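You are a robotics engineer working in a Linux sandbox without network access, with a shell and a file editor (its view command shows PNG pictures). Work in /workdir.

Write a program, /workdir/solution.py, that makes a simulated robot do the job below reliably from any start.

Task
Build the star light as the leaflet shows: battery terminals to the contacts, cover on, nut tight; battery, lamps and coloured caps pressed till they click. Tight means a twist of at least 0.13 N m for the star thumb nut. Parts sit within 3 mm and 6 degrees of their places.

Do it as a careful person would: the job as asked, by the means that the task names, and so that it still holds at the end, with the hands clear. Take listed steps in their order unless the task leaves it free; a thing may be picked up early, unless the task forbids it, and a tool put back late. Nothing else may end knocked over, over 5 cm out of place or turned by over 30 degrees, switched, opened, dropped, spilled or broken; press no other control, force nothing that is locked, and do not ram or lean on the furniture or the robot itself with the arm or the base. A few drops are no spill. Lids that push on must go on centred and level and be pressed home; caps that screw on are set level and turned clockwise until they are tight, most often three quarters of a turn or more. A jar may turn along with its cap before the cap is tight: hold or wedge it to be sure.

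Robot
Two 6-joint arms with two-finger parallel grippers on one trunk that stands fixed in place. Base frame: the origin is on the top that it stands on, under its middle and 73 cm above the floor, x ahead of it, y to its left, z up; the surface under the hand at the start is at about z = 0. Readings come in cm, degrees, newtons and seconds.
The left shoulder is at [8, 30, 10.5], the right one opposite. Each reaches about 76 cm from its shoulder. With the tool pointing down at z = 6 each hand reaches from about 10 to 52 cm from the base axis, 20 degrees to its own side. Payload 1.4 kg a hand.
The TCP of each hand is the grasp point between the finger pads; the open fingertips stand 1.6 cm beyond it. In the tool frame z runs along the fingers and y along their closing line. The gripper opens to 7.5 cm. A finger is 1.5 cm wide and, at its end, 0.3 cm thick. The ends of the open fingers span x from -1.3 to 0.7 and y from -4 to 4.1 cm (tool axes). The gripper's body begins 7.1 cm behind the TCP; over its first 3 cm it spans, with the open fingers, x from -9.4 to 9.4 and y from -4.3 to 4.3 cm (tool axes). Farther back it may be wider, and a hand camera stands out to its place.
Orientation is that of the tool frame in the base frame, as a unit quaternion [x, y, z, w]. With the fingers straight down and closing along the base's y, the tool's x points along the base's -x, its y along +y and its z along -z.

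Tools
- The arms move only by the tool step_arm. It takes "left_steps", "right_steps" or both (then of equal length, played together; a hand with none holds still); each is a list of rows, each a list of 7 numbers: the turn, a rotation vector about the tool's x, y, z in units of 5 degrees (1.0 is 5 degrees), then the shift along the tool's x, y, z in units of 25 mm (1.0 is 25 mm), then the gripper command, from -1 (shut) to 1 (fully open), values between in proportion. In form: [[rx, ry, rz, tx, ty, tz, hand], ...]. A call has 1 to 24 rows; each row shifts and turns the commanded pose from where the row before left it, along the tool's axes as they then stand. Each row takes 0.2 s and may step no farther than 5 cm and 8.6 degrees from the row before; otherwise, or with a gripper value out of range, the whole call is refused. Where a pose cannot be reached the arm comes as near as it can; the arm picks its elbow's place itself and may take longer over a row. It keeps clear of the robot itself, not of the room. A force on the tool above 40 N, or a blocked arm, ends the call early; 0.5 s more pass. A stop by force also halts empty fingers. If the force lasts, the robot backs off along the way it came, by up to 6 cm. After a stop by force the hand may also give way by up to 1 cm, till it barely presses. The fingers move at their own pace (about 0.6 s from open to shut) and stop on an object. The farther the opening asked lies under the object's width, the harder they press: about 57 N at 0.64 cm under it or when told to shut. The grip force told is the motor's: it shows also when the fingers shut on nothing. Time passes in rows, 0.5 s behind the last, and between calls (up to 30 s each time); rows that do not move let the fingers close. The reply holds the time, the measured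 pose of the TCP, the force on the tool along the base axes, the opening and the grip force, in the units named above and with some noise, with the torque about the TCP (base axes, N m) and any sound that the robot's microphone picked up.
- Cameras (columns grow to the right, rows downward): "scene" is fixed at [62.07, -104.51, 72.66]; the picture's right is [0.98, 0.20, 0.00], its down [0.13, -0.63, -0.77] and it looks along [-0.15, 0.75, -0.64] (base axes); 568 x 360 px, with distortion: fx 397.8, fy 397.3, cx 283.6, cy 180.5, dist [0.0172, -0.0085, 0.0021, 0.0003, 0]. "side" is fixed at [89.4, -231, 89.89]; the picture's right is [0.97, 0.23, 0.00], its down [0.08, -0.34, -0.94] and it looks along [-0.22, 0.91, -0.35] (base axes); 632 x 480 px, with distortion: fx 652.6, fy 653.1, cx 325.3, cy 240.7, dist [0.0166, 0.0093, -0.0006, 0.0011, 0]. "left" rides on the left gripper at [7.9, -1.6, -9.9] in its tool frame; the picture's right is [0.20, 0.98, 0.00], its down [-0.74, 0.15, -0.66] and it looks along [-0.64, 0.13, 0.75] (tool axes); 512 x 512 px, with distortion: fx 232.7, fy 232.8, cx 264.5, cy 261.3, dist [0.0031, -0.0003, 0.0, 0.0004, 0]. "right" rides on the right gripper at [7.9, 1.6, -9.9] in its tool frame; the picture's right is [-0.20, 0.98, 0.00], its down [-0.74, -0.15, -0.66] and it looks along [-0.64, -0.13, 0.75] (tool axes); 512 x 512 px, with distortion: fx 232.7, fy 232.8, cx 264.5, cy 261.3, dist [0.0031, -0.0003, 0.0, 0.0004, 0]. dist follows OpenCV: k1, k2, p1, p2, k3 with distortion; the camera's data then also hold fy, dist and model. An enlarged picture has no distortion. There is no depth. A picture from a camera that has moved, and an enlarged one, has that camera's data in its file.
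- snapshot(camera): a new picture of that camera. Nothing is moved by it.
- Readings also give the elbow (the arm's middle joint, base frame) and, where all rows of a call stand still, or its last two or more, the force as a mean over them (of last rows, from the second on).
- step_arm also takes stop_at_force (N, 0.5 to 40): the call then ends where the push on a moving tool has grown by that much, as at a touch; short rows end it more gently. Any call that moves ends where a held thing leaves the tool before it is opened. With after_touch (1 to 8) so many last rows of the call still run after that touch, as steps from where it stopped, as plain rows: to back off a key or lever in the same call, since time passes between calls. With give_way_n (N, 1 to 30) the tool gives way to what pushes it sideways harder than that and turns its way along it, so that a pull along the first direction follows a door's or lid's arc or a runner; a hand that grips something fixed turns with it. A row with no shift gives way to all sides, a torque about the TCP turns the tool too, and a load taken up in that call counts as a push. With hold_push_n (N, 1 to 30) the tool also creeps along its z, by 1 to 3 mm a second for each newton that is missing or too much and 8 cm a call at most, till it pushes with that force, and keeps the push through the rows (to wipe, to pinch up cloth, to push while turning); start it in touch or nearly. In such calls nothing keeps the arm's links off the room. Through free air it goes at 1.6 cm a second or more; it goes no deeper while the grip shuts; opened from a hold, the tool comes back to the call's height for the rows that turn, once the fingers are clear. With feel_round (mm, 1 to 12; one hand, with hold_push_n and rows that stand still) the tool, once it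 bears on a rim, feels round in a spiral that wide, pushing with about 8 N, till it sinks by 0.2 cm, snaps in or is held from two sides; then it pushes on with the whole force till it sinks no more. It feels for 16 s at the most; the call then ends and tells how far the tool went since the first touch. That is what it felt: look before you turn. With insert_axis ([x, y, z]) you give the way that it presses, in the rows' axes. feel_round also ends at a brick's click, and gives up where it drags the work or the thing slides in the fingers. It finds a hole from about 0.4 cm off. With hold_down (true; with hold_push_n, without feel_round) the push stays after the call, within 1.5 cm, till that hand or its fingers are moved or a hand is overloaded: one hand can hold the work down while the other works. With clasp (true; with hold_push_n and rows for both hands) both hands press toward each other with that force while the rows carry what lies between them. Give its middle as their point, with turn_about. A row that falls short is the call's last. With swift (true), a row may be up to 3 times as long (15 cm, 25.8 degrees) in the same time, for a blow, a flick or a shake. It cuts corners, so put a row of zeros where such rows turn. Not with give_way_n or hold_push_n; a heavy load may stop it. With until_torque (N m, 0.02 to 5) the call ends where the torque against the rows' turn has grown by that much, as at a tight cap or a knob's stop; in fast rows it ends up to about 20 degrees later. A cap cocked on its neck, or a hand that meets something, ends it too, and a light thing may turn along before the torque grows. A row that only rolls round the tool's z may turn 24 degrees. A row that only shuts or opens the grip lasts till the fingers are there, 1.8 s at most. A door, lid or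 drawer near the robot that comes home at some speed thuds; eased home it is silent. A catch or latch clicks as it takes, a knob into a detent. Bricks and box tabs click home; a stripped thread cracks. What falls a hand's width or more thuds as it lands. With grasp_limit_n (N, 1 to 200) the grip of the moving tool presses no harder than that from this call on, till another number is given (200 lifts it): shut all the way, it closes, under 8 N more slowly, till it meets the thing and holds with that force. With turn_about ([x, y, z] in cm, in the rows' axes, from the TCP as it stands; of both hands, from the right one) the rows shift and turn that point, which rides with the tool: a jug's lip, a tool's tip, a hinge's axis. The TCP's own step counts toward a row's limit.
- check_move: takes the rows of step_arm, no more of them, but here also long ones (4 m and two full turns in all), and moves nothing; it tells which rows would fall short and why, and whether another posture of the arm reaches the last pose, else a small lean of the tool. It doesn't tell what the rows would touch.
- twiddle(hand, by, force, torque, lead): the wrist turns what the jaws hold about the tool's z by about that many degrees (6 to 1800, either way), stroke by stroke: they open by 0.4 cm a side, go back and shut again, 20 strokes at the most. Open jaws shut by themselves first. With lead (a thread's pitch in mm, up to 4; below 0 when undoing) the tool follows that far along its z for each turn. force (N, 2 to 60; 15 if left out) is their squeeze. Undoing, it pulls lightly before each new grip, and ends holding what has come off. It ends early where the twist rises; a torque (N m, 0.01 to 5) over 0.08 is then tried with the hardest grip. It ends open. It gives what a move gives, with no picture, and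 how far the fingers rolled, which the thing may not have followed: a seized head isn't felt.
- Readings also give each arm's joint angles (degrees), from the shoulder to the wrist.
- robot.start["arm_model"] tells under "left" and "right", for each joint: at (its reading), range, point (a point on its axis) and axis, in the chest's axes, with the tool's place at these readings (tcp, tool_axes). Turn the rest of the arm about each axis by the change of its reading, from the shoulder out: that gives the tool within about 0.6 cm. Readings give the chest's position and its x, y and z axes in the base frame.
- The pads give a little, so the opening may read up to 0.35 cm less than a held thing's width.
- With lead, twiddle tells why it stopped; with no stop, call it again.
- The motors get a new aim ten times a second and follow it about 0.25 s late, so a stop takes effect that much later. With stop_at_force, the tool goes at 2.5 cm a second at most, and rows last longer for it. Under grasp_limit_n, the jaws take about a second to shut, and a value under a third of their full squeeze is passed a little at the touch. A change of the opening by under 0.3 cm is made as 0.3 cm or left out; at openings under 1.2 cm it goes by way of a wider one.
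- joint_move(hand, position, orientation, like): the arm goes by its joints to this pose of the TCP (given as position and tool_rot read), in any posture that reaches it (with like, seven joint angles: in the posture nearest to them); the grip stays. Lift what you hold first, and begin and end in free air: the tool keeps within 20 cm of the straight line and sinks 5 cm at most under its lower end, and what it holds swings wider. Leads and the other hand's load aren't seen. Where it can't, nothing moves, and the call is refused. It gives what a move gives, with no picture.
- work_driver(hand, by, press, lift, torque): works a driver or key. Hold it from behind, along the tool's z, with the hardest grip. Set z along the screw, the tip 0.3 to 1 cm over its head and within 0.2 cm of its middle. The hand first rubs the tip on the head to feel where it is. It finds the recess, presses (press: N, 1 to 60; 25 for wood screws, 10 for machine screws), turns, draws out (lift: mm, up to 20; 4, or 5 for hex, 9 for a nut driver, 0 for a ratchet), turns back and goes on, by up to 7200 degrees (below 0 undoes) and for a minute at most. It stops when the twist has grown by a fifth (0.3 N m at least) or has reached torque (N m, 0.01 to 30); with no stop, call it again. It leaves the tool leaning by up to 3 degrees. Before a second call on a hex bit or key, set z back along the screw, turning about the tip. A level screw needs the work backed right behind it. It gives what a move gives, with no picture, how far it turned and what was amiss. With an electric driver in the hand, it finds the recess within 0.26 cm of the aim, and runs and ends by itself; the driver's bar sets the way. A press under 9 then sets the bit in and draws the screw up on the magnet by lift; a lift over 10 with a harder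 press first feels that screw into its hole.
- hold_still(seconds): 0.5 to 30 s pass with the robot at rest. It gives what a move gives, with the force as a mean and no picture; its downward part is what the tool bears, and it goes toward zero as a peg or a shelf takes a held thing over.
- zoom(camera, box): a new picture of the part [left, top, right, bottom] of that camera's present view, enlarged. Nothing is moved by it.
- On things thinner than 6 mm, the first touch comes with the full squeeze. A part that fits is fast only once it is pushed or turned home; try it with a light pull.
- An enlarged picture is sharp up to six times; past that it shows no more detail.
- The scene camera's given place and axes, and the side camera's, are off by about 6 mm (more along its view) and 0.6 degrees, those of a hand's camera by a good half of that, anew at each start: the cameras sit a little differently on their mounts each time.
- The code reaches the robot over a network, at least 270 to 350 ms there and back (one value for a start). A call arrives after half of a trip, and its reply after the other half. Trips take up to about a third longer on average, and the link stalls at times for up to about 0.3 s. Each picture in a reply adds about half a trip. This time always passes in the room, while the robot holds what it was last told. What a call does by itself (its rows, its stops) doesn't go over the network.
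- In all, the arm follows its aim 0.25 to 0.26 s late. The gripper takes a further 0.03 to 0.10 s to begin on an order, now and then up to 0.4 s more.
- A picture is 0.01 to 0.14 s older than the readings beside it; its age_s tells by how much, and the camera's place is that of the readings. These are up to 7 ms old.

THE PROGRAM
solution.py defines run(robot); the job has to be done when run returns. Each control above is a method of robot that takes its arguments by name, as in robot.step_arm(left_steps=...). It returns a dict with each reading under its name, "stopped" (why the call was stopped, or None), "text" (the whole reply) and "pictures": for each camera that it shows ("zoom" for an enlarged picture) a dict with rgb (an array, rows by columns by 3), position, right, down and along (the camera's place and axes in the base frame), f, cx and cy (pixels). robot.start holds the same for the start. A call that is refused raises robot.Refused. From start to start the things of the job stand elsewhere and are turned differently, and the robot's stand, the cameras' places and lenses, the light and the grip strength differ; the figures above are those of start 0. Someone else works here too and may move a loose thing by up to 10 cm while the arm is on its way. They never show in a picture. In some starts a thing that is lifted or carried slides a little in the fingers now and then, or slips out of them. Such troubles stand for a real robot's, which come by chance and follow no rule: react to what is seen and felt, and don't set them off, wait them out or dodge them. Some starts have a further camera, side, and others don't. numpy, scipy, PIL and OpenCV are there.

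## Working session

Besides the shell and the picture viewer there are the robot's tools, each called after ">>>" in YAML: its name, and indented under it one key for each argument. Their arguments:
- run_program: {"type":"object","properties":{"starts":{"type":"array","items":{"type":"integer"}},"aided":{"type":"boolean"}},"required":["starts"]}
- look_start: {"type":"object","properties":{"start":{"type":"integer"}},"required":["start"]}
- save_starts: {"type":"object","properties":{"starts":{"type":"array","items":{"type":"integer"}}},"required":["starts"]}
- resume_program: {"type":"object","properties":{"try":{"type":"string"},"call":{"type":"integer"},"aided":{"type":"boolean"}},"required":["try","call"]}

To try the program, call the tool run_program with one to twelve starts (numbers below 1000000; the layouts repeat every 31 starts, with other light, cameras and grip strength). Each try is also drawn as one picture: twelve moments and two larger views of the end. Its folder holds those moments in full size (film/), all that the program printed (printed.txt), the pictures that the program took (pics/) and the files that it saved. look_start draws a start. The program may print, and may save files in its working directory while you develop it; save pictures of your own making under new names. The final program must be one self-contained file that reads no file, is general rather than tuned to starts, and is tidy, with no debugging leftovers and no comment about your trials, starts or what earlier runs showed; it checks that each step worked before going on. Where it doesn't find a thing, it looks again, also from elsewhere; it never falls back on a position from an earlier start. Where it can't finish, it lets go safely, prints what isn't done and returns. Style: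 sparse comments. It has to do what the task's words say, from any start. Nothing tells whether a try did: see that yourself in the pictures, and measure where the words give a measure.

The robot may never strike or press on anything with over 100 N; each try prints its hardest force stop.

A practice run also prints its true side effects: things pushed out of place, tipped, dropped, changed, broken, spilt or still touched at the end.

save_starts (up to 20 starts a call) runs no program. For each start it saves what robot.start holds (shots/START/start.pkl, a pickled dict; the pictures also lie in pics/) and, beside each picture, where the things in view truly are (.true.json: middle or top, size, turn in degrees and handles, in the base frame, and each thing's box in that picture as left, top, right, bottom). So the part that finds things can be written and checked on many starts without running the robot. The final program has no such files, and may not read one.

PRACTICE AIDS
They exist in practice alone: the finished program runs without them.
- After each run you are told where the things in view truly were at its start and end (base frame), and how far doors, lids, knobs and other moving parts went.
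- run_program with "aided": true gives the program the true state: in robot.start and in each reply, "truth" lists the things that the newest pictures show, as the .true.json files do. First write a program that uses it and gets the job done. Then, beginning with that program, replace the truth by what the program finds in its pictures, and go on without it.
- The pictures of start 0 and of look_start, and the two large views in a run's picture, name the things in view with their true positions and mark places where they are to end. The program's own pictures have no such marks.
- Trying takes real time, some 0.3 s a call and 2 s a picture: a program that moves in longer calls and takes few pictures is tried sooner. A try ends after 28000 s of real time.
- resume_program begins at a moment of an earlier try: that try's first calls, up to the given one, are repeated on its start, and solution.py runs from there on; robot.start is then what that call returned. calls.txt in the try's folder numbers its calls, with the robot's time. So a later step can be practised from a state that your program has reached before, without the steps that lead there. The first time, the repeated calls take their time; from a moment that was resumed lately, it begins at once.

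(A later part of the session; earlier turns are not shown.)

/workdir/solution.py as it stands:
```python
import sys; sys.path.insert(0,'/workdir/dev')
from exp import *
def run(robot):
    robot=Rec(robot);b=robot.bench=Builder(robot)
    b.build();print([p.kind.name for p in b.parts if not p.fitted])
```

View /workdir/m.png

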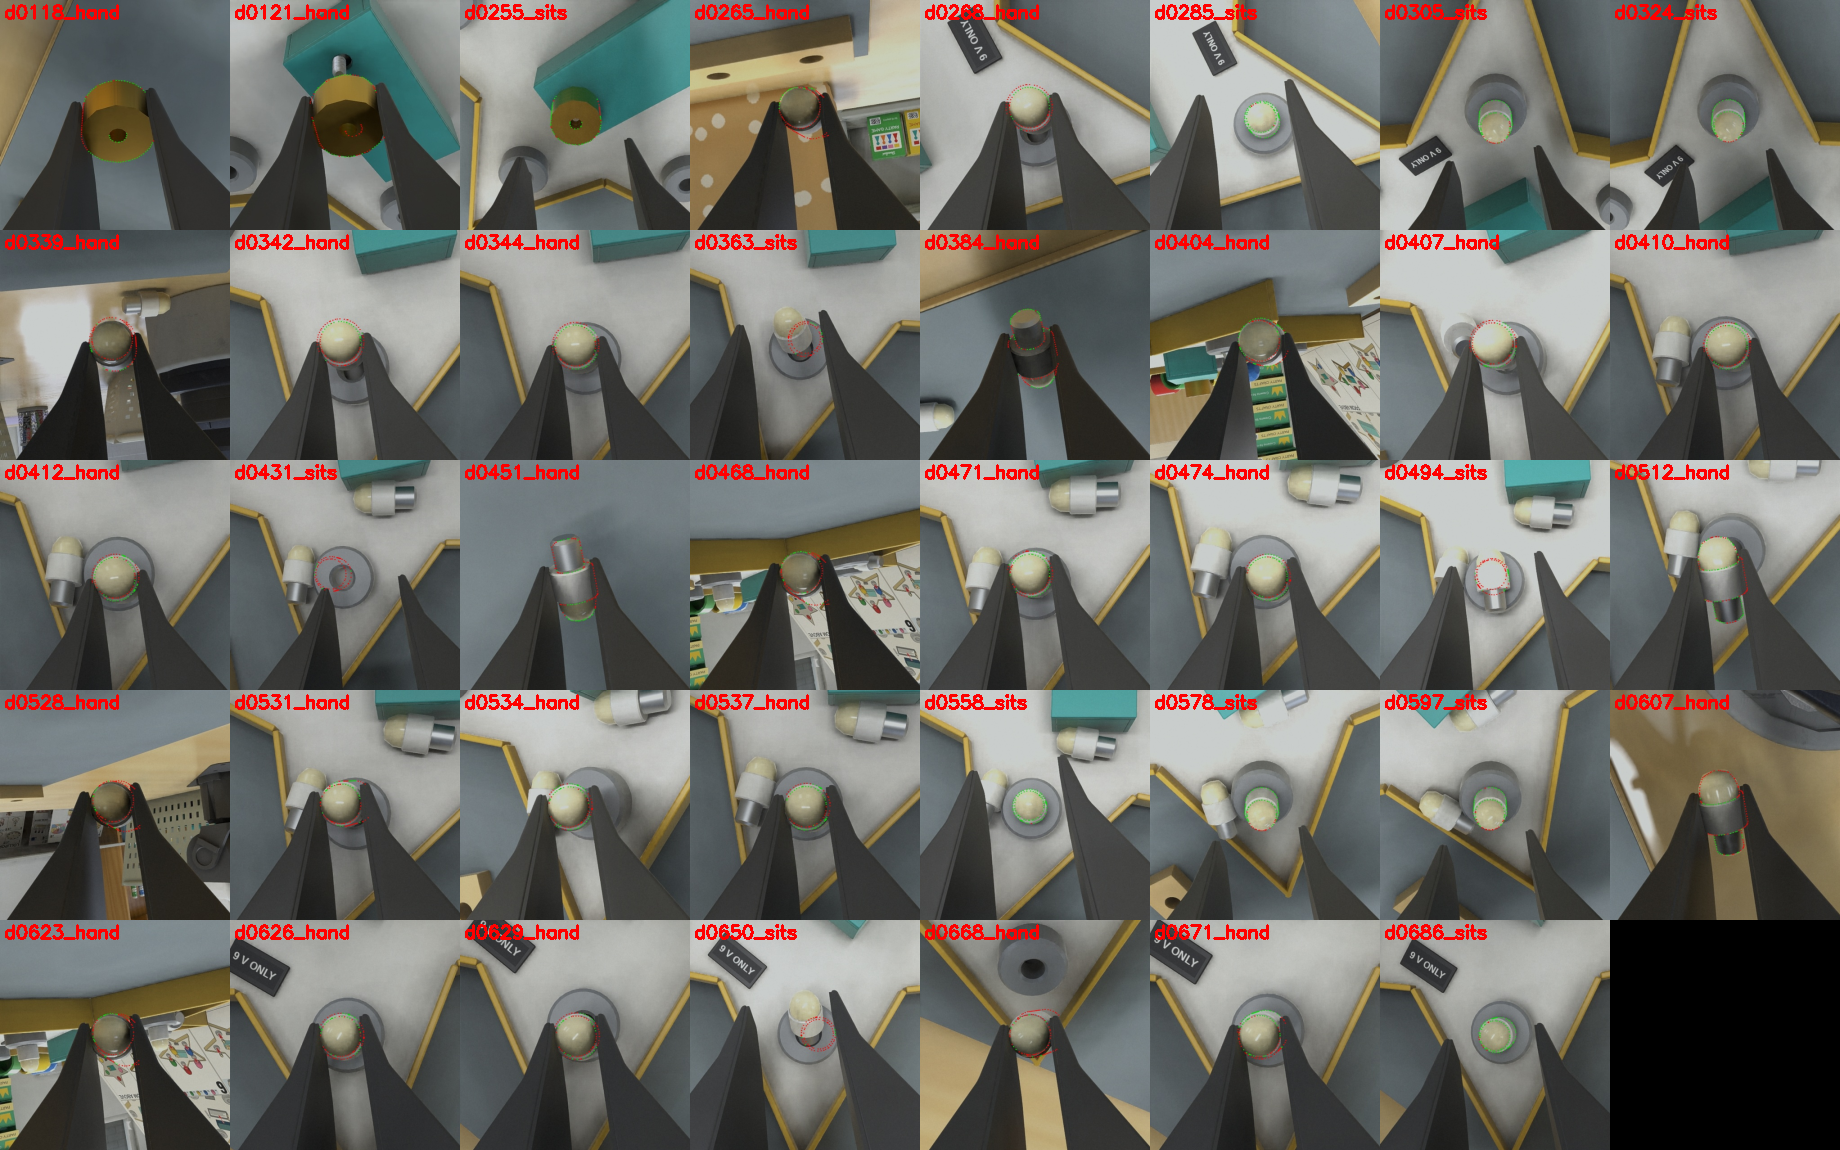

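```bash
cd /workdir; ls; wc -l src/*; cat build.py
```

```text
L
__pycache__
build.py
dev
m.png
mont.py
pics
runs
shots
solution.py
src
start0
tab.py
view
  144 src/a_geometry.py
  135 src/b_models.py
  279 src/c_vision.py
   87 src/d_space.py
  178 src/e_arm.py
  155 src/f_parts.py
  127 src/g_bench.py
   41 src/h_plan.py
   95 src/i_find.py
  172 src/j_handle.py
  177 src/k_fit.py
   62 src/l_job.py
 1652 total
import glob,sys,re
src="\n\n".join(open(f).read().rstrip()+"\n" for f in sorted(glob.glob('/workdir/src/*.py')))
open('/workdir/dev/core.py','w').write(src.replace('DEG = np.pi / 180','from lib2 import log, dump, checkpoint\nDEG = np.pi / 180'))
clean="".join(l for l in src.splitlines(True) if '#DBG' not in l)
open('/workdir/dev/clean.py','w').write(clean)
if 'sol' in sys.argv: open('/workdir/solution.py','w').write(clean)
```

```bash
cd /workdir; cat src/a_geometry.py src/b_models.py src/c_vision.py
```

```text
"""Builds the star light: battery, cover, nut, lamps, caps. Units: cm, degrees, newtons."""
import os

for _name in ("OMP_NUM_THREADS", "OPENBLAS_NUM_THREADS"):
    os.environ.setdefault(_name, "1")

import copy
import itertools
from functools import cached_property

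import cv2
import numpy as np
from scipy.ndimage import gaussian_filter1d
from scipy.optimize import least_squares
from scipy.spatial import ConvexHull
from scipy.spatial.transform import Rotation

DEG = np.pi / 180
X, Y, Z = np.eye(3)


# ---------------------------------------------------------------- geometry

def rot(axis, angle):
    vec = np.asarray(axis, float) * np.asarray(angle, float)[..., None] * DEG
    size, K = np.linalg.norm(vec, axis=-1)[..., None, None], np.cross(np.eye(3), vec[..., None, :])
    return np.eye(3) + np.sinc(size / np.pi) * K + 0.5 * np.sinc(size / (2 * np.pi)) ** 2 * (K @ K)


def pose(R=np.eye(3), p=(0, 0, 0)):
    R, p = np.asarray(R, float), np.asarray(p, float)
    T = np.zeros(np.broadcast_shapes(R.shape[:-2], p.shape[:-1]) + (4, 4))
    T[..., :3, :3], T[..., :3, 3], T[..., 3, 3] = R, p, 1
    return T


def shift(x=0.0, y=0.0, z=0.0):
    return pose(p=(x, y, z))


def inv(T):
    R = np.swapaxes(T[..., :3, :3], -1, -2)
    return pose(R, -(R @ T[..., :3, 3:])[..., 0])


def apply(T, points):
    points = np.asarray(points, float)
    if points.ndim == 1:
        return T[..., :3, :3] @ points + T[..., :3, 3]
    return points @ np.swapaxes(T[..., :3, :3], -1, -2) + T[..., None, :3, 3]


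def twist(x):
    return pose(rot(x[3:6], 1.0), x[:3])


def untwist(T):
    turn = Rotation.from_matrix(T[..., :3, :3].reshape(-1, 3, 3)).as_rotvec() / DEG
    return np.concatenate([T[..., :3, 3], turn.reshape(T.shape[:-2] + (3,))], -1)


def unit(v):
    v = np.asarray(v, float)
    return v / np.maximum(np.linalg.norm(v, axis=-1, keepdims=True), 1e-9)


def norm(v):
    return np.linalg.norm(v, axis=-1)


def angle_between(a, b):
    return np.arccos(np.clip((unit(a) * unit(b)).sum(-1), -1, 1)) / DEG


def heading(v):
    return np.arctan2(v[..., 1], v[..., 0]) / DEG


def swing(a, b):
    """The shortest rotation that takes direction a to direction b."""
    return rot(unit(np.cross(a, b)), angle_between(a, b))


def blend(A, B, t):
    turn = untwist(inv(A) @ B)[3:]
    t = np.asarray(t, float)
    return pose(A[:3, :3] @ rot(turn, t), A[:3, 3] + t[..., None] * (B[:3, 3] - A[:3, 3]))


def grid(*axes):
    return np.array(list(itertools.product(*axes)), float).T


# -------------------------------------------------------------- kinematics

UPPER, FORE, BEND, WRIST = 26.4, 25.224, 13.76, 7.4
TOOL = np.array([4.4, 0, 16.63])
LOW = np.array([-140, -85, 17, -86, 18, -115.0])
HIGH = np.array([165, 112, 170, 86, 162, 115.0])


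def forward(base, q):
    """Tool pose, and the places of elbow, wrist pitch joint, wrist motor and wrist centre."""
    q = np.moveaxis(np.asarray(q, float), -1, 0)
    A = rot(Z, q[0])
    elbow = base + 2 * A[..., 0] + UPPER * (A @ rot(Y, q[1]))[..., 2]
    pitch = elbow + FORE * (A @ rot(Y, q[1] + q[2] - BEND))[..., 2]
    B = A @ rot(Y, q[1] + q[2] + q[3])
    centre = pitch + WRIST * B[..., 2]
    R = B @ rot(X, q[4] - 90) @ rot(Z, q[5])
    return pose(R, centre + R @ TOOL), np.stack([elbow, pitch, centre - 5.5 * B[..., 0], centre], -2)


def inverse(base, T, stretch=False):
    """Joint angles of a tool pose; out of reach they are NaN, or with `stretch` the nearest."""
    R = T[..., :3, :3]
    w = T[..., :3, 3] - R @ TOOL - base
    yaw = heading(w)
    M = rot(Z, -yaw) @ R
    pitch = np.arctan2(M[..., 0, 2], M[..., 2, 2]) / DEG % 360
    M = rot(Y, -pitch) @ M
    side = np.arctan2(-M[..., 1, 2], M[..., 2, 2]) / DEG
    roll = heading((rot(X, -side) @ M)[..., 0])
    r = np.hypot(w[..., 0], w[..., 1]) - 2 - WRIST * np.sin(pitch * DEG)
    h = w[..., 2] - WRIST * np.cos(pitch * DEG)
    c = (r * r + h * h - UPPER ** 2 - FORE ** 2) / (2 * UPPER * FORE)
    bend = np.arccos(np.clip(c, -1, 1) if stretch else np.where(np.abs(c) <= 1, c, np.nan))
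    shoulder = (np.arctan2(r, h) - np.arctan2(FORE * np.sin(bend), UPPER + FORE * np.cos(bend))) / DEG
    elbow = bend / DEG + BEND
    return np.stack([yaw, shoulder, elbow, pitch - shoulder - elbow, side + 90, roll], -1)


def leeway(q):
    return np.nan_to_num(np.minimum(q - LOW, HIGH - q).min(-1), nan=-99.0)


def bent(q, flex):
    """True joint angles from the motors': an offset each, and a sag with the hand's lever about the joint."""
    upper, fore, pitch, side = (a * DEG for a in (q[..., 1], q[..., 1] + q[..., 2] - BEND, q[..., 1:4].sum(-1),
                                                  q[..., 4] - 90))
    hand = (WRIST + 4 * np.cos(side)) * np.sin(pitch)
    elbow = FORE * np.sin(fore) + hand
    levers = 0 * hand, UPPER * np.sin(upper) + elbow - 35, elbow - 28, hand, 4 * np.sin(side) * np.cos(pitch), 0 * hand
    return q + flex[0] + flex[1] * np.stack(levers, -1)
# ------------------------------------------------------------------ models

# Colours as they look once the mat is balanced to MAT.
MAT, WOOD, GOLD, WHITE = (115, 125, 128), (215, 190, 135), (185, 155, 65), (220, 220, 205)
GREY, BLACK, METAL = (135, 137, 137), (50, 50, 50), (141, 143, 145)
COLLAR, CREAM, BRASS = (215, 219, 217), (218, 217, 185), (186, 154, 68)
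TEAL, NAVY, BAND = (77, 172, 172), (45, 105, 148), (210, 180, 65)
CAP_COLOURS = {"red": (209, 67, 58), "green": (86, 169, 89), "yellow": (224, 197, 67),
               "blue": (69, 123, 193), "pink": (208, 129, 159)}

# The kit's frame lies under the star's middle, x towards the stud, y away from the label.
BOARD_TOP, FLOOR, WALL_TOP, SOCKET_TOP, STUD_TOP = 0.9, 2.5, 3.15, 3.71, 5.7
STUD_X, SOCKET_RING = 2.8, 8.84
# The leaflet's view from above: direction of each colour's socket.
SOCKETS = {"red": 90, "green": 18, "yellow": -54, "blue": -126, "pink": 162}


class Solid:
    """A convex piece of one colour; traced pieces give edges to fit on."""

    def __init__(self, points, colour, traced=True):
        self.points, self.colour, self.traced = np.array(points, float), colour, traced
        hull = ConvexHull(self.points)
        self.planes = np.unique(hull.equations.round(6), axis=0)
        edges = np.array([(*np.delete(corners, k), i, j)
                          for i, corners in enumerate(hull.simplices) for k, j in enumerate(hull.neighbors[i])
                          if j > i and hull.equations[i, :3] @ hull.equations[j, :3] < 0.9999])
        self.ends, self.sides = edges[:, :2], hull.equations[edges[:, 2:]]
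        self.middle = self.points.mean(0)
        self.radius = norm(self.points - self.middle).max()


class Body:
    def __init__(self, solids, T=np.eye(4)):
        self.solids, self.T = solids, T

    @property
    def p(self):
        return self.T[:3, 3]

    @cached_property
    def points(self):
        return np.vstack([s.points for s in self.solids])

    def at(self, T):
        return Body(self.solids, T)


def box(x0, x1, y0, y1, z0, z1):
    return grid((x0, x1), (y0, y1), (z0, z1)).T


def lathe(profile, at=(0, 0), sides=24):
    a = np.arange(sides) * 2 * np.pi / sides
    return np.vstack([np.c_[at[0] + r * np.cos(a), at[1] + r * np.sin(a), np.full(sides, z)] for r, z in profile])


def polar(radius, angle):
    return radius * np.array([np.cos(angle * DEG), np.sin(angle * DEG)])


def star_solids():
    rim = [polar(7.93 if k % 2 else 15.85, 90 + 36 * k) for k in range(10)]
    solids = []
    for k, a in enumerate(rim):
        b = rim[k - 1]
        n = 0.145 * unit((b - a)[::-1] * (1, -1))
        solids.append(Solid([(*(e + s * n), z) for e in (a, b) for s in (1, -1) for z in (0.97, WALL_TOP)], GOLD))
        if k % 2 == 0:
            kite = (a, b, rim[k + 1], (0, 0))
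            solids.append(Solid([(*e, z) for e in kite for z in (BOARD_TOP, FLOOR)], WHITE, False))
    for angle in SOCKETS.values():
        ring = [(1.55, FLOOR), (1.55, SOCKET_TOP - 0.17), (1.38, SOCKET_TOP)]
        solids.append(Solid(lathe(ring, polar(SOCKET_RING, angle)), GREY))
    for piece in ((-3.7, 1.82, 1.365, 1.61), (-3.7, 1.82, -1.61, -1.365), (1.58, 1.82, -1.61, 1.61)):
        solids.append(Solid(box(*piece, FLOOR, 2.87), BLACK))
    return solids + [
        Solid(box(-3.7, -3.4, -1.78, 1.78, FLOOR, 3.85), None, False),
        Solid(box(-1.4, 1.4, -7.32, -5.83, FLOOR, FLOOR + 0.15), BLACK),
        Solid(lathe([(0.245, FLOOR), (0.245, STUD_TOP - 0.2), (0.15, STUD_TOP)], (STUD_X, 0), 12), (165, 165, 165))]


def board_solids():
    return [Solid(box(-33.5, 33.5, -14.7, 16.85, 0.8, BOARD_TOP), MAT),
            Solid(box(-33.75, 33.75, -14.9, 17.05, 0, 0.8), (170, 130, 80), False),
            Solid(box(-33.4, -10.64, 10.86, 13.5, BOARD_TOP, 2.1), WOOD),
            Solid(box(-100, 61, -41, 39, -2, 0), WOOD, False)]


def lamp_solids():
    """Round parts have their axis along z, a lamp or cap with its dome upwards."""
    return [Solid(lathe([(0.375, -1.49), (0.495, -1.39), (0.495, -0.5)]), METAL),
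            Solid(lathe([(0.785, -0.5), (0.785, 0.56)]), COLLAR),
            Solid(lathe([(0.68, 0.56), (0.67, 0.8), (0.6, 1.08), (0.46, 1.31), (0.15, 1.45)]), CREAM)]


def cap_solids(colour):
    return [Solid(lathe([(1.915, -2.24), (1.915, 1.07), (1.61, 1.75), (0.8, 2.28)]), colour),
            Solid(lathe([(1.62, -2.26), (1.62, -2.23)]), np.multiply(colour, 0.4))]


def nut_solids():
    return [Solid(lathe([(1.178, -0.7), (1.178, 0.7)]), BRASS),
            Solid(lathe([(0.277, -0.71), (0.277, 0.71)], sides=12), (55, 40, 15))]


def battery_solids():
    """The terminals point along -x."""
    block = np.vstack([box(0.11 * x - 2.0, 2.39 - 0.11 * x, 0.11 * y - 1.27, 1.27 - 0.11 * y, 0.11 * z - 0.86,
                           0.86 - 0.11 * z) for x, y, z in 1 - np.eye(3)])
    band = np.minimum(block[block[:, 2] > 0] * 1.004, (-1.05, 2, 2))
    studs = [Solid(lathe([(r, -2.39), (r, -2)], (0, y), 12)[:, ::-1], METAL) for r, y in ((0.4, 0.64), (0.3, -0.645))]
    return [Solid(block, NAVY), Solid(band, BAND)] + studs


def cover_solids():
    return [Solid(box(-4, 4, -2, 2, -1.15, 1.15), TEAL),
            Solid(lathe([(0.355, 1.14), (0.355, 1.16)], (STUD_X, 0), 12), (20, 45, 45))]


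def finger_points(side, gap):
    """Corners of a finger's blade and of its root, in the tool's frame."""
    blade = [(0.45, 0, 1.6), (-0.55, 0, 1.6), (0.45, 0.3, 1.6), (-0.55, 0.3, 1.6), (0.55, 0.2, -3.4),
             (-5.0, 0.2, -3.4), (0.55, 1.9, -3.4), (-5.0, 1.9, -3.4)]
    root = blade[4:] + [(x, y, z) for x in (0.55, -9.5) for y in (0.4, 3.1) for z in (-5.1, -6.9)]
    return [(np.array(piece) + (0, gap / 2, 0)) * (1, side, 1) for piece in (blade, root)]


def hand_solids(gap):
    pieces = finger_points(1, gap) + finger_points(-1, gap) + [box(-9.5, 0.7, -4.5, 4.5, -14, -6.2)]
    return [Solid(piece, BLACK, False) for piece in pieces]


STAR, BOARD = Body(star_solids()), Body(board_solids())
KIT = Body(STAR.solids + BOARD.solids)
# ------------------------------------------------------------------ vision

OPPONENT = np.array([[0.2, 0.2, 0.2], [0.8, -0.8, 0], [0.5, 0.5, -1]], np.float32)
UNKNOWN = (140, 135, 125)


def camera_pose(picture):
    axes = np.c_[picture["right"], picture["down"], picture["along"]]
    return pose(Rotation.from_matrix(axes).as_matrix(), picture["position"])


class View:
    """An undistorted picture with its camera's pose and the hand that is in its way."""

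    def __init__(self, picture, gain=1.0):
        self.T, self.f, self.hand = camera_pose(picture), float(picture["f"]), []
        self.centre = np.array([picture["cx"], picture["cy"]], float) - 0.5
        self.rgb = (picture["rgb"][..., :3] * gain).astype(np.float32)
        if picture.get("dist") is not None:
            ideal = np.array([[self.f, 0, self.centre[0]], [0, self.f, self.centre[1]], [0, 0, 1]])
            real = ideal * [[1, 1, 1], [1, picture.get("fy", self.f) / self.f, 1], [1, 1, 1]]
            self.rgb = cv2.undistort(self.rgb, real, np.array(picture["dist"], float), None, ideal)
        self.size = np.array(self.rgb.shape[1::-1])

    @cached_property
    def features(self):
        return self.rgb @ OPPONENT.T

    def move(self, T):
        self.T, self.hand = T @ self.T, [body.at(T @ body.T) for body in self.hand]

    def crop(self, point, span, scale):
        """The part round a point, `span` cm wide, at no more than `scale` pixels a cm."""
        shrink, view = min(1.0, scale / abs(self.scale(point))), copy.copy(self)
        half = span * abs(self.scale(point)) / 2
        low, high = (np.clip(self.project(point) + s * half, 0, self.size).astype(int) for s in (-1, 1))
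        if (high - low).min() < 12:
            return None
        vars(view).pop("features", None)
        view.rgb = cv2.resize(self.rgb[low[1]:high[1], low[0]:high[0]], None, fx=shrink, fy=shrink,
                              interpolation=cv2.INTER_AREA)
        view.f, view.centre = self.f * shrink, (self.centre - low + 0.5) * shrink - 0.5
        view.size = np.array(view.rgb.shape[1::-1])
        return view

    def onto(self, pixels, height):
        """Where the rays through some pixels meet a level plane."""
        rays = self.rays(np.atleast_2d(pixels))
        return self.T[:3, 3] + rays * ((height - self.T[2, 3]) / np.minimum(rays[:, 2], -1e-3))[:, None]

    def project(self, points):
        local = apply(inv(self.T), points)
        return local[..., :2] / np.maximum(local[..., 2:], 1e-3) * self.f + self.centre

    def rays(self, pixels):
        return np.c_[(pixels - self.centre) / self.f, np.ones(len(pixels))] @ self.T[:3, :3].T

    def inside(self, pixels, border=3):
        return ((pixels > border) & (pixels < self.size - 1 - border)).all(-1)

    def colours(self, pixels):
        return self.rgb[tuple(np.rint(pixels[:, ::-1]).astype(int).T)]

    def scale(self, point):
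        return self.f / apply(inv(self.T), point)[2]


def tone(rgb):
    """Colour coordinates in which shading counts for little: hue and saturation as a vector, and brightness."""
    rgb = np.asarray(rgb, np.float32) + 4
    total = rgb.sum(-1, keepdims=True)
    return np.concatenate([rgb[..., ::2] / total - 1 / 3, 0.06 * np.log(total)], -1)


def misfit(tones, colour, palest=0.45, deepest=1.6):
    """How far some tones lie from a colour that gloss may pale and shade may deepen."""
    own = tone(colour)
    hue = own[..., :2]
    depth = np.clip((tones[..., :2] * hue).sum(-1) / ((hue * hue).sum(-1) + 1e-6), palest, deepest)
    return np.hypot(norm(tones[..., :2] - depth[..., None] * hue), tones[..., 2] - own[..., 2])


def cast(bodies, origin, rays):
    """For each ray the first solid met (100 * body + solid, or -1), its colour and the depth."""
    depth, owner = np.full(len(rays), np.inf), np.full(len(rays), -1)
    colour = np.tile(np.array(UNKNOWN, float), (len(rays), 1))
    square = (rays * rays).sum(1)
    for b, body in enumerate(bodies):
        o, d = apply(inv(body.T), origin), rays @ body.T[:3, :3]
        for k, solid in enumerate(body.solids):
            m = solid.middle - o
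            near = np.nonzero(m @ m - (d @ m) ** 2 / square < solid.radius ** 2)[0]
            if not len(near):
                continue
            slope = d[near] @ solid.planes[:, :3].T
            t = -(solid.planes[:, :3] @ o + solid.planes[:, 3]) / np.where(np.abs(slope) < 1e-9, 1e-9, slope)
            enter, leave = np.where(slope < 0, t, -np.inf).max(1), np.where(slope >= 0, t, np.inf).min(1)
            hit = (enter < leave) & (enter > 0) & (enter < depth[near])
            at = near[hit]
            depth[at], owner[at] = enter[hit], 100 * b + k
            colour[at] = np.nan if solid.colour is None else solid.colour
    return owner, colour, depth


def outline(body, view, others, step):
    """Visible silhouette points of a body: places, picture normals, expected contrast, origin."""
    eye, ahead = apply(inv(body.T), view.T[:3, 3]), view.T[:3, 2] @ body.T[:3, :3]
    rows = [np.zeros((0, 9))]
    for k, solid in enumerate(body.solids):
        facing = solid.sides @ np.r_[eye, 1]
        ends = solid.ends[(facing[:, 0] * facing[:, 1] < 0) & ((solid.points - eye) @ ahead > 1)[solid.ends].any(1)]
        if not solid.traced or not len(ends):
            continue
        a, b = apply(body.T, solid.points)[ends.T]
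        near, far = ((e - view.T[:3, 3]) @ view.T[:3, 2] for e in (a, b))
        length = np.minimum(norm(b - a) * view.f / np.maximum((near + far) / 2, 10), 2500)
        total = np.r_[0, np.cumsum(length)]
        along = np.arange(step / 2, total[-1], step)
        e = np.searchsorted(total, along) - 1
        t = ((along - total[e]) / length[e])[:, None]
        places = a[e] + t * (b - a)[e]
        out = np.cross(places - view.T[:3, 3], (b - a)[e])
        out *= np.sign((out * (places - apply(body.T, solid.middle))).sum(1))[:, None]
        rows.append(np.c_[places, unit((out @ view.T[:3, :3])[:, :2]), np.full(len(e), k), ends[e], t])
    rows = np.vstack(rows)
    rows = rows[view.inside(view.project(rows[:, :3]))]
    pixels, normals, n = view.project(rows[:, :3]), rows[:, 3:5], len(rows)
    rays = view.rays(np.vstack([pixels - 1.2 * normals, pixels + 1.2 * normals]))
    owner, colour, depth = cast([body] + others + view.hand, view.T[:3, 3], rays)
    contrast = (colour[n:] - colour[:n]) @ OPPONENT.T
    seen = (owner[:n] == rows[:, 5]) & (np.nan_to_num(norm(contrast)) > 10)
    seen &= (owner[n:] < 100) | (depth[n:] > depth[:n] - 1)
    return rows[seen, :3], normals[seen], contrast[seen], rows[seen, 5:]


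def edge_response(view, pixels, normals, contrast, reach, blur):
    """How well the picture shows the expected contrast at each offset along each normal."""
    offsets = np.arange(-reach - 3, reach + 4)[None, :, None]
    strip = 0
    for aside in (-1.2, 0, 1.2):
        at = ((pixels + aside * normals[:, ::-1] * (1, -1))[:, None] + offsets * normals[:, None]).astype(np.float32)
        strip = strip + cv2.remap(view.features, at[..., 0], at[..., 1], cv2.INTER_LINEAR,
                                  borderMode=cv2.BORDER_REPLICATE)
    slope = gaussian_filter1d(strip, blur, axis=1, order=1)[:, 3:-3] * blur
    agreed = np.maximum((slope * unit(contrast)[:, None]).sum(2), 0)
    return agreed ** 3 / (norm(slope) + 1) ** 2 / np.clip(norm(contrast), 20, 60)[:, None]


def nearest_edges(response, reach):
    offsets, rows = np.arange(-reach, reach + 1), np.arange(len(response))
    peak = np.zeros(response.shape, bool)
    peak[:, 1:-1] = (response[:, 1:-1] >= response[:, :-2]) & (response[:, 1:-1] > response[:, 2:])
    merit = peak * np.minimum(response, 0.9) * np.exp(-1.1 * (offsets / reach) ** 2)
    j = np.clip(merit.argmax(1), 1, 2 * reach - 1)
    a, b, c = response[rows, j - 1], response[rows, j], response[rows, j + 1]
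    found = offsets[j] + np.clip(0.5 * (a - c) / np.minimum(a - 2 * b + c, -1e-6), -0.5, 0.5)
    return found, np.where(peak[rows, j] & (b > 0.12), np.minimum(b / 0.45, 1), 0)


def edge_jacobian(view, places, normals, frame):
    local = apply(inv(view.T), places)
    pull = np.c_[normals, -(normals * local[:, :2]).sum(1) / local[:, 2]] * view.f / local[:, 2:]
    pull = pull @ view.T[:3, :3].T @ frame[:3, :3]
    return np.c_[pull, np.cross(apply(inv(frame), places), pull) * DEG]


class Fit:
    """Moves a body until its outline lies on the pictures' edges.

    sigma is the prior spread of the move in `frame`; slack that of each camera's own error.
    Reaches of 10 px and more are searched at random, shorter ones solved by least squares.
    """

    def __init__(self, body, views, others, sigma, frame=None, reaches=(24, 12, 6, 4, 3), slack=0.0, step=5):
        frame = pose(p=body.p) if frame is None else frame
        self.T, self.support, self.count, self.information = body.T, 0.0, 0, np.zeros((6, 6))
        spread = np.r_[sigma, np.repeat([max(slack * abs(v.scale(body.p)), 1e-3) for v in views], 2)]
        x, rng = np.zeros(len(spread)), np.random.default_rng(0)
        for reach in reaches:
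            rows, responses = [], []
            for k, view in enumerate(views):
                places, normals, contrast, _ = outline(body.at(self.T), view, others, step)
                if not len(places):
                    continue
                own = slice(6 + 2 * k, 8 + 2 * k)
                J = np.zeros((len(places), len(x)))
                J[:, :6], J[:, own] = edge_jacobian(view, places, normals, frame @ shift(*x[:3])), normals
                rows.append(J)
                responses.append(edge_response(view, view.project(places) + x[own], normals, contrast, reach,
                                               1 + reach / 24))
            if sum(map(len, rows)) < 8:
                self.support = 0.0
                return
            J, response = np.vstack(rows), np.vstack(responses)
            if reach >= 10:
                x = x + self.search(J, response, reach, x, spread, rng)
            else:
                x = x + self.solve(J, response, reach, x, spread)
            self.T = frame @ twist(x) @ inv(frame) @ body.T
        self.move = x[:6]

    @staticmethod
    def search(J, response, reach, x, spread, rng):
        cover = np.linalg.inv(np.diag(spread ** -2.0) + J.T @ J / len(J) * (2.5 / reach) ** 2)
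        mean, rows = np.zeros(len(x)), np.arange(len(J))
        for blur in np.array([1 / 6, 1 / 9, 1 / 14, 1 / 20]) * reach:
            merit = gaussian_filter1d(np.minimum(response, 0.6), max(blur, 0.8), axis=1) * max(blur, 1)
            merit[:, [0, -1]] = merit.mean()
            trials = mean + rng.standard_normal((700, len(x))) @ np.linalg.cholesky(cover).T
            score = merit[rows, np.clip(np.rint(trials @ J.T).astype(int) + reach, 0, 2 * reach)].mean(1)
            best = trials[np.argsort(0.004 * (((x + trials) / spread) ** 2).sum(1) - score)[:30]]
            mean, cover = best[:8].mean(0), np.cov(best.T) + 0.05 * cover
        return mean

    def solve(self, J, response, reach, x, spread):
        found, strength = nearest_edges(response, reach)
        move, noise = np.zeros(len(x)), 1.5 * max(1.0, len(J) / 150) ** 0.5
        for _ in range(5):
            weight = strength / (1 + ((found - J @ move) / max(1.2, reach / 3)) ** 2) ** 2
            H = J.T @ (J * weight[:, None]) / noise ** 2
            move = np.linalg.solve(H + np.diag(spread ** -2.0), J.T @ (weight * found) / noise ** 2 - x / spread ** 2)
        self.support, self.count, self.information = weight.mean(), len(J), H[:6, :6]
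        return move


def likeness(body, view, others):
    """The share of a body that is in sight, and how well the colours on and round it bear it out."""
    corners = view.project(apply(body.T, body.points))
    low, high = corners.min(0), corners.max(0)
    pixels = low + grid(*[np.linspace(-0.2, 1.2, 30)] * 2).T * (high - low)
    rays, eye = view.rays(pixels), view.T[:3, 3]
    own, colour, depth = cast([body], eye, rays)
    _, behind, other_depth = cast(others + view.hand, eye, rays)
    shown = view.inside(pixels, 1) & ~np.isnan(behind[:, 0])
    on, off = shown & (own >= 0) & (depth < other_depth), shown & (own < 0)
    if on.sum() < 15:
        return 0.0, 0.0
    seen = np.zeros((len(pixels), 3))
    seen[shown] = tone(view.colours(pixels[shown]))
    as_ground = misfit(seen, np.nan_to_num(behind), 0.8, 1.25)
    as_body, as_main = misfit(seen, colour), misfit(seen, np.median(colour[on], axis=0), 0.7)
    agree = np.where(as_body < as_ground, np.exp(-(as_body / 0.08) ** 2), 0)[on].sum()
    spill = ((as_main < 0.6 * as_ground) & (as_main < 0.05))[off].sum()
    expected, found = ((c - c.mean(0)) @ OPPONENT.T * (1, 1, 1.5) for c in (colour[on], view.colours(pixels[on])))
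    pattern = ((expected * found).mean() + 3) / ((expected ** 2).mean() + 3)
    return on.sum() / (own >= 0).sum(), agree / (on.sum() + spill) * np.clip(0.3 + 1.4 * pattern, 0.3, 1)


def mat_colours(view):
    pixels = grid(*(range(8, n - 8, 8) for n in view.size)).T
    colour = cast([KIT] + view.hand, view.T[:3, 3], view.rays(pixels))[1]
    on_mat = (colour == MAT).all(1)
    return view.colours(pixels[on_mat])


def find_kit(view):
    """The kit's pose in the base frame and the fit's support, from one picture of the whole table."""
    xs, ys, around = np.arange(-50.0, 130), np.arange(-90.0, 90), np.arange(-42.0, 43)
    pixels = view.project(np.c_[grid(xs, ys).T, np.full(len(xs) * len(ys), 2.0)]).astype(np.float32)
    pixels = pixels.reshape(len(xs), len(ys), 2)
    weights = np.float32([2, 0.5, 0.5])
    top = cv2.remap(cv2.GaussianBlur(view.features * weights, (0, 0), 1), pixels[..., 0], pixels[..., 1],
                    cv2.INTER_LINEAR, borderMode=cv2.BORDER_REPLICATE)
    plan = np.c_[grid(around, around).T, np.full(len(around) ** 2, -1000.0)]
    drawing = np.nan_to_num(cast([KIT], 1002 * Z, plan)[1], nan=60).astype(np.float32) @ OPPONENT.T * weights
    mask = ((np.abs(plan[:, 0]) < 37) & (np.abs(plan[:, 1]) < 19)).astype(np.float32)
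    shape, middle, guesses = (len(around),) * 2, len(around) // 2, []
    for yaw in range(0, 360, 4):
        turn = cv2.getRotationMatrix2D((middle, middle), yaw, 1)
        match = cv2.matchTemplate(top, cv2.warpAffine(drawing.reshape(shape + (3,)), turn, shape),
                                  cv2.TM_CCOEFF_NORMED, mask=cv2.warpAffine(mask.reshape(shape), turn, shape))
        match = np.where(np.abs(match) < 1, match, 0)
        i, j = np.unravel_index(match.argmax(), match.shape)
        guesses.append((match[i, j], pose(rot(Z, yaw), (xs[i + middle], ys[j + middle], 0))))
    guesses.sort(key=lambda guess: -guess[0])
    fits = [Fit(KIT.at(T), [view], [], [2, 2, 0.3, 0.3, 0.3, 4], reaches=(12, 6, 4, 3), step=3)
            for _, T in guesses[:10]]
    best = max(fits, key=lambda fit: fit.support)
    return best.T, best.support
```

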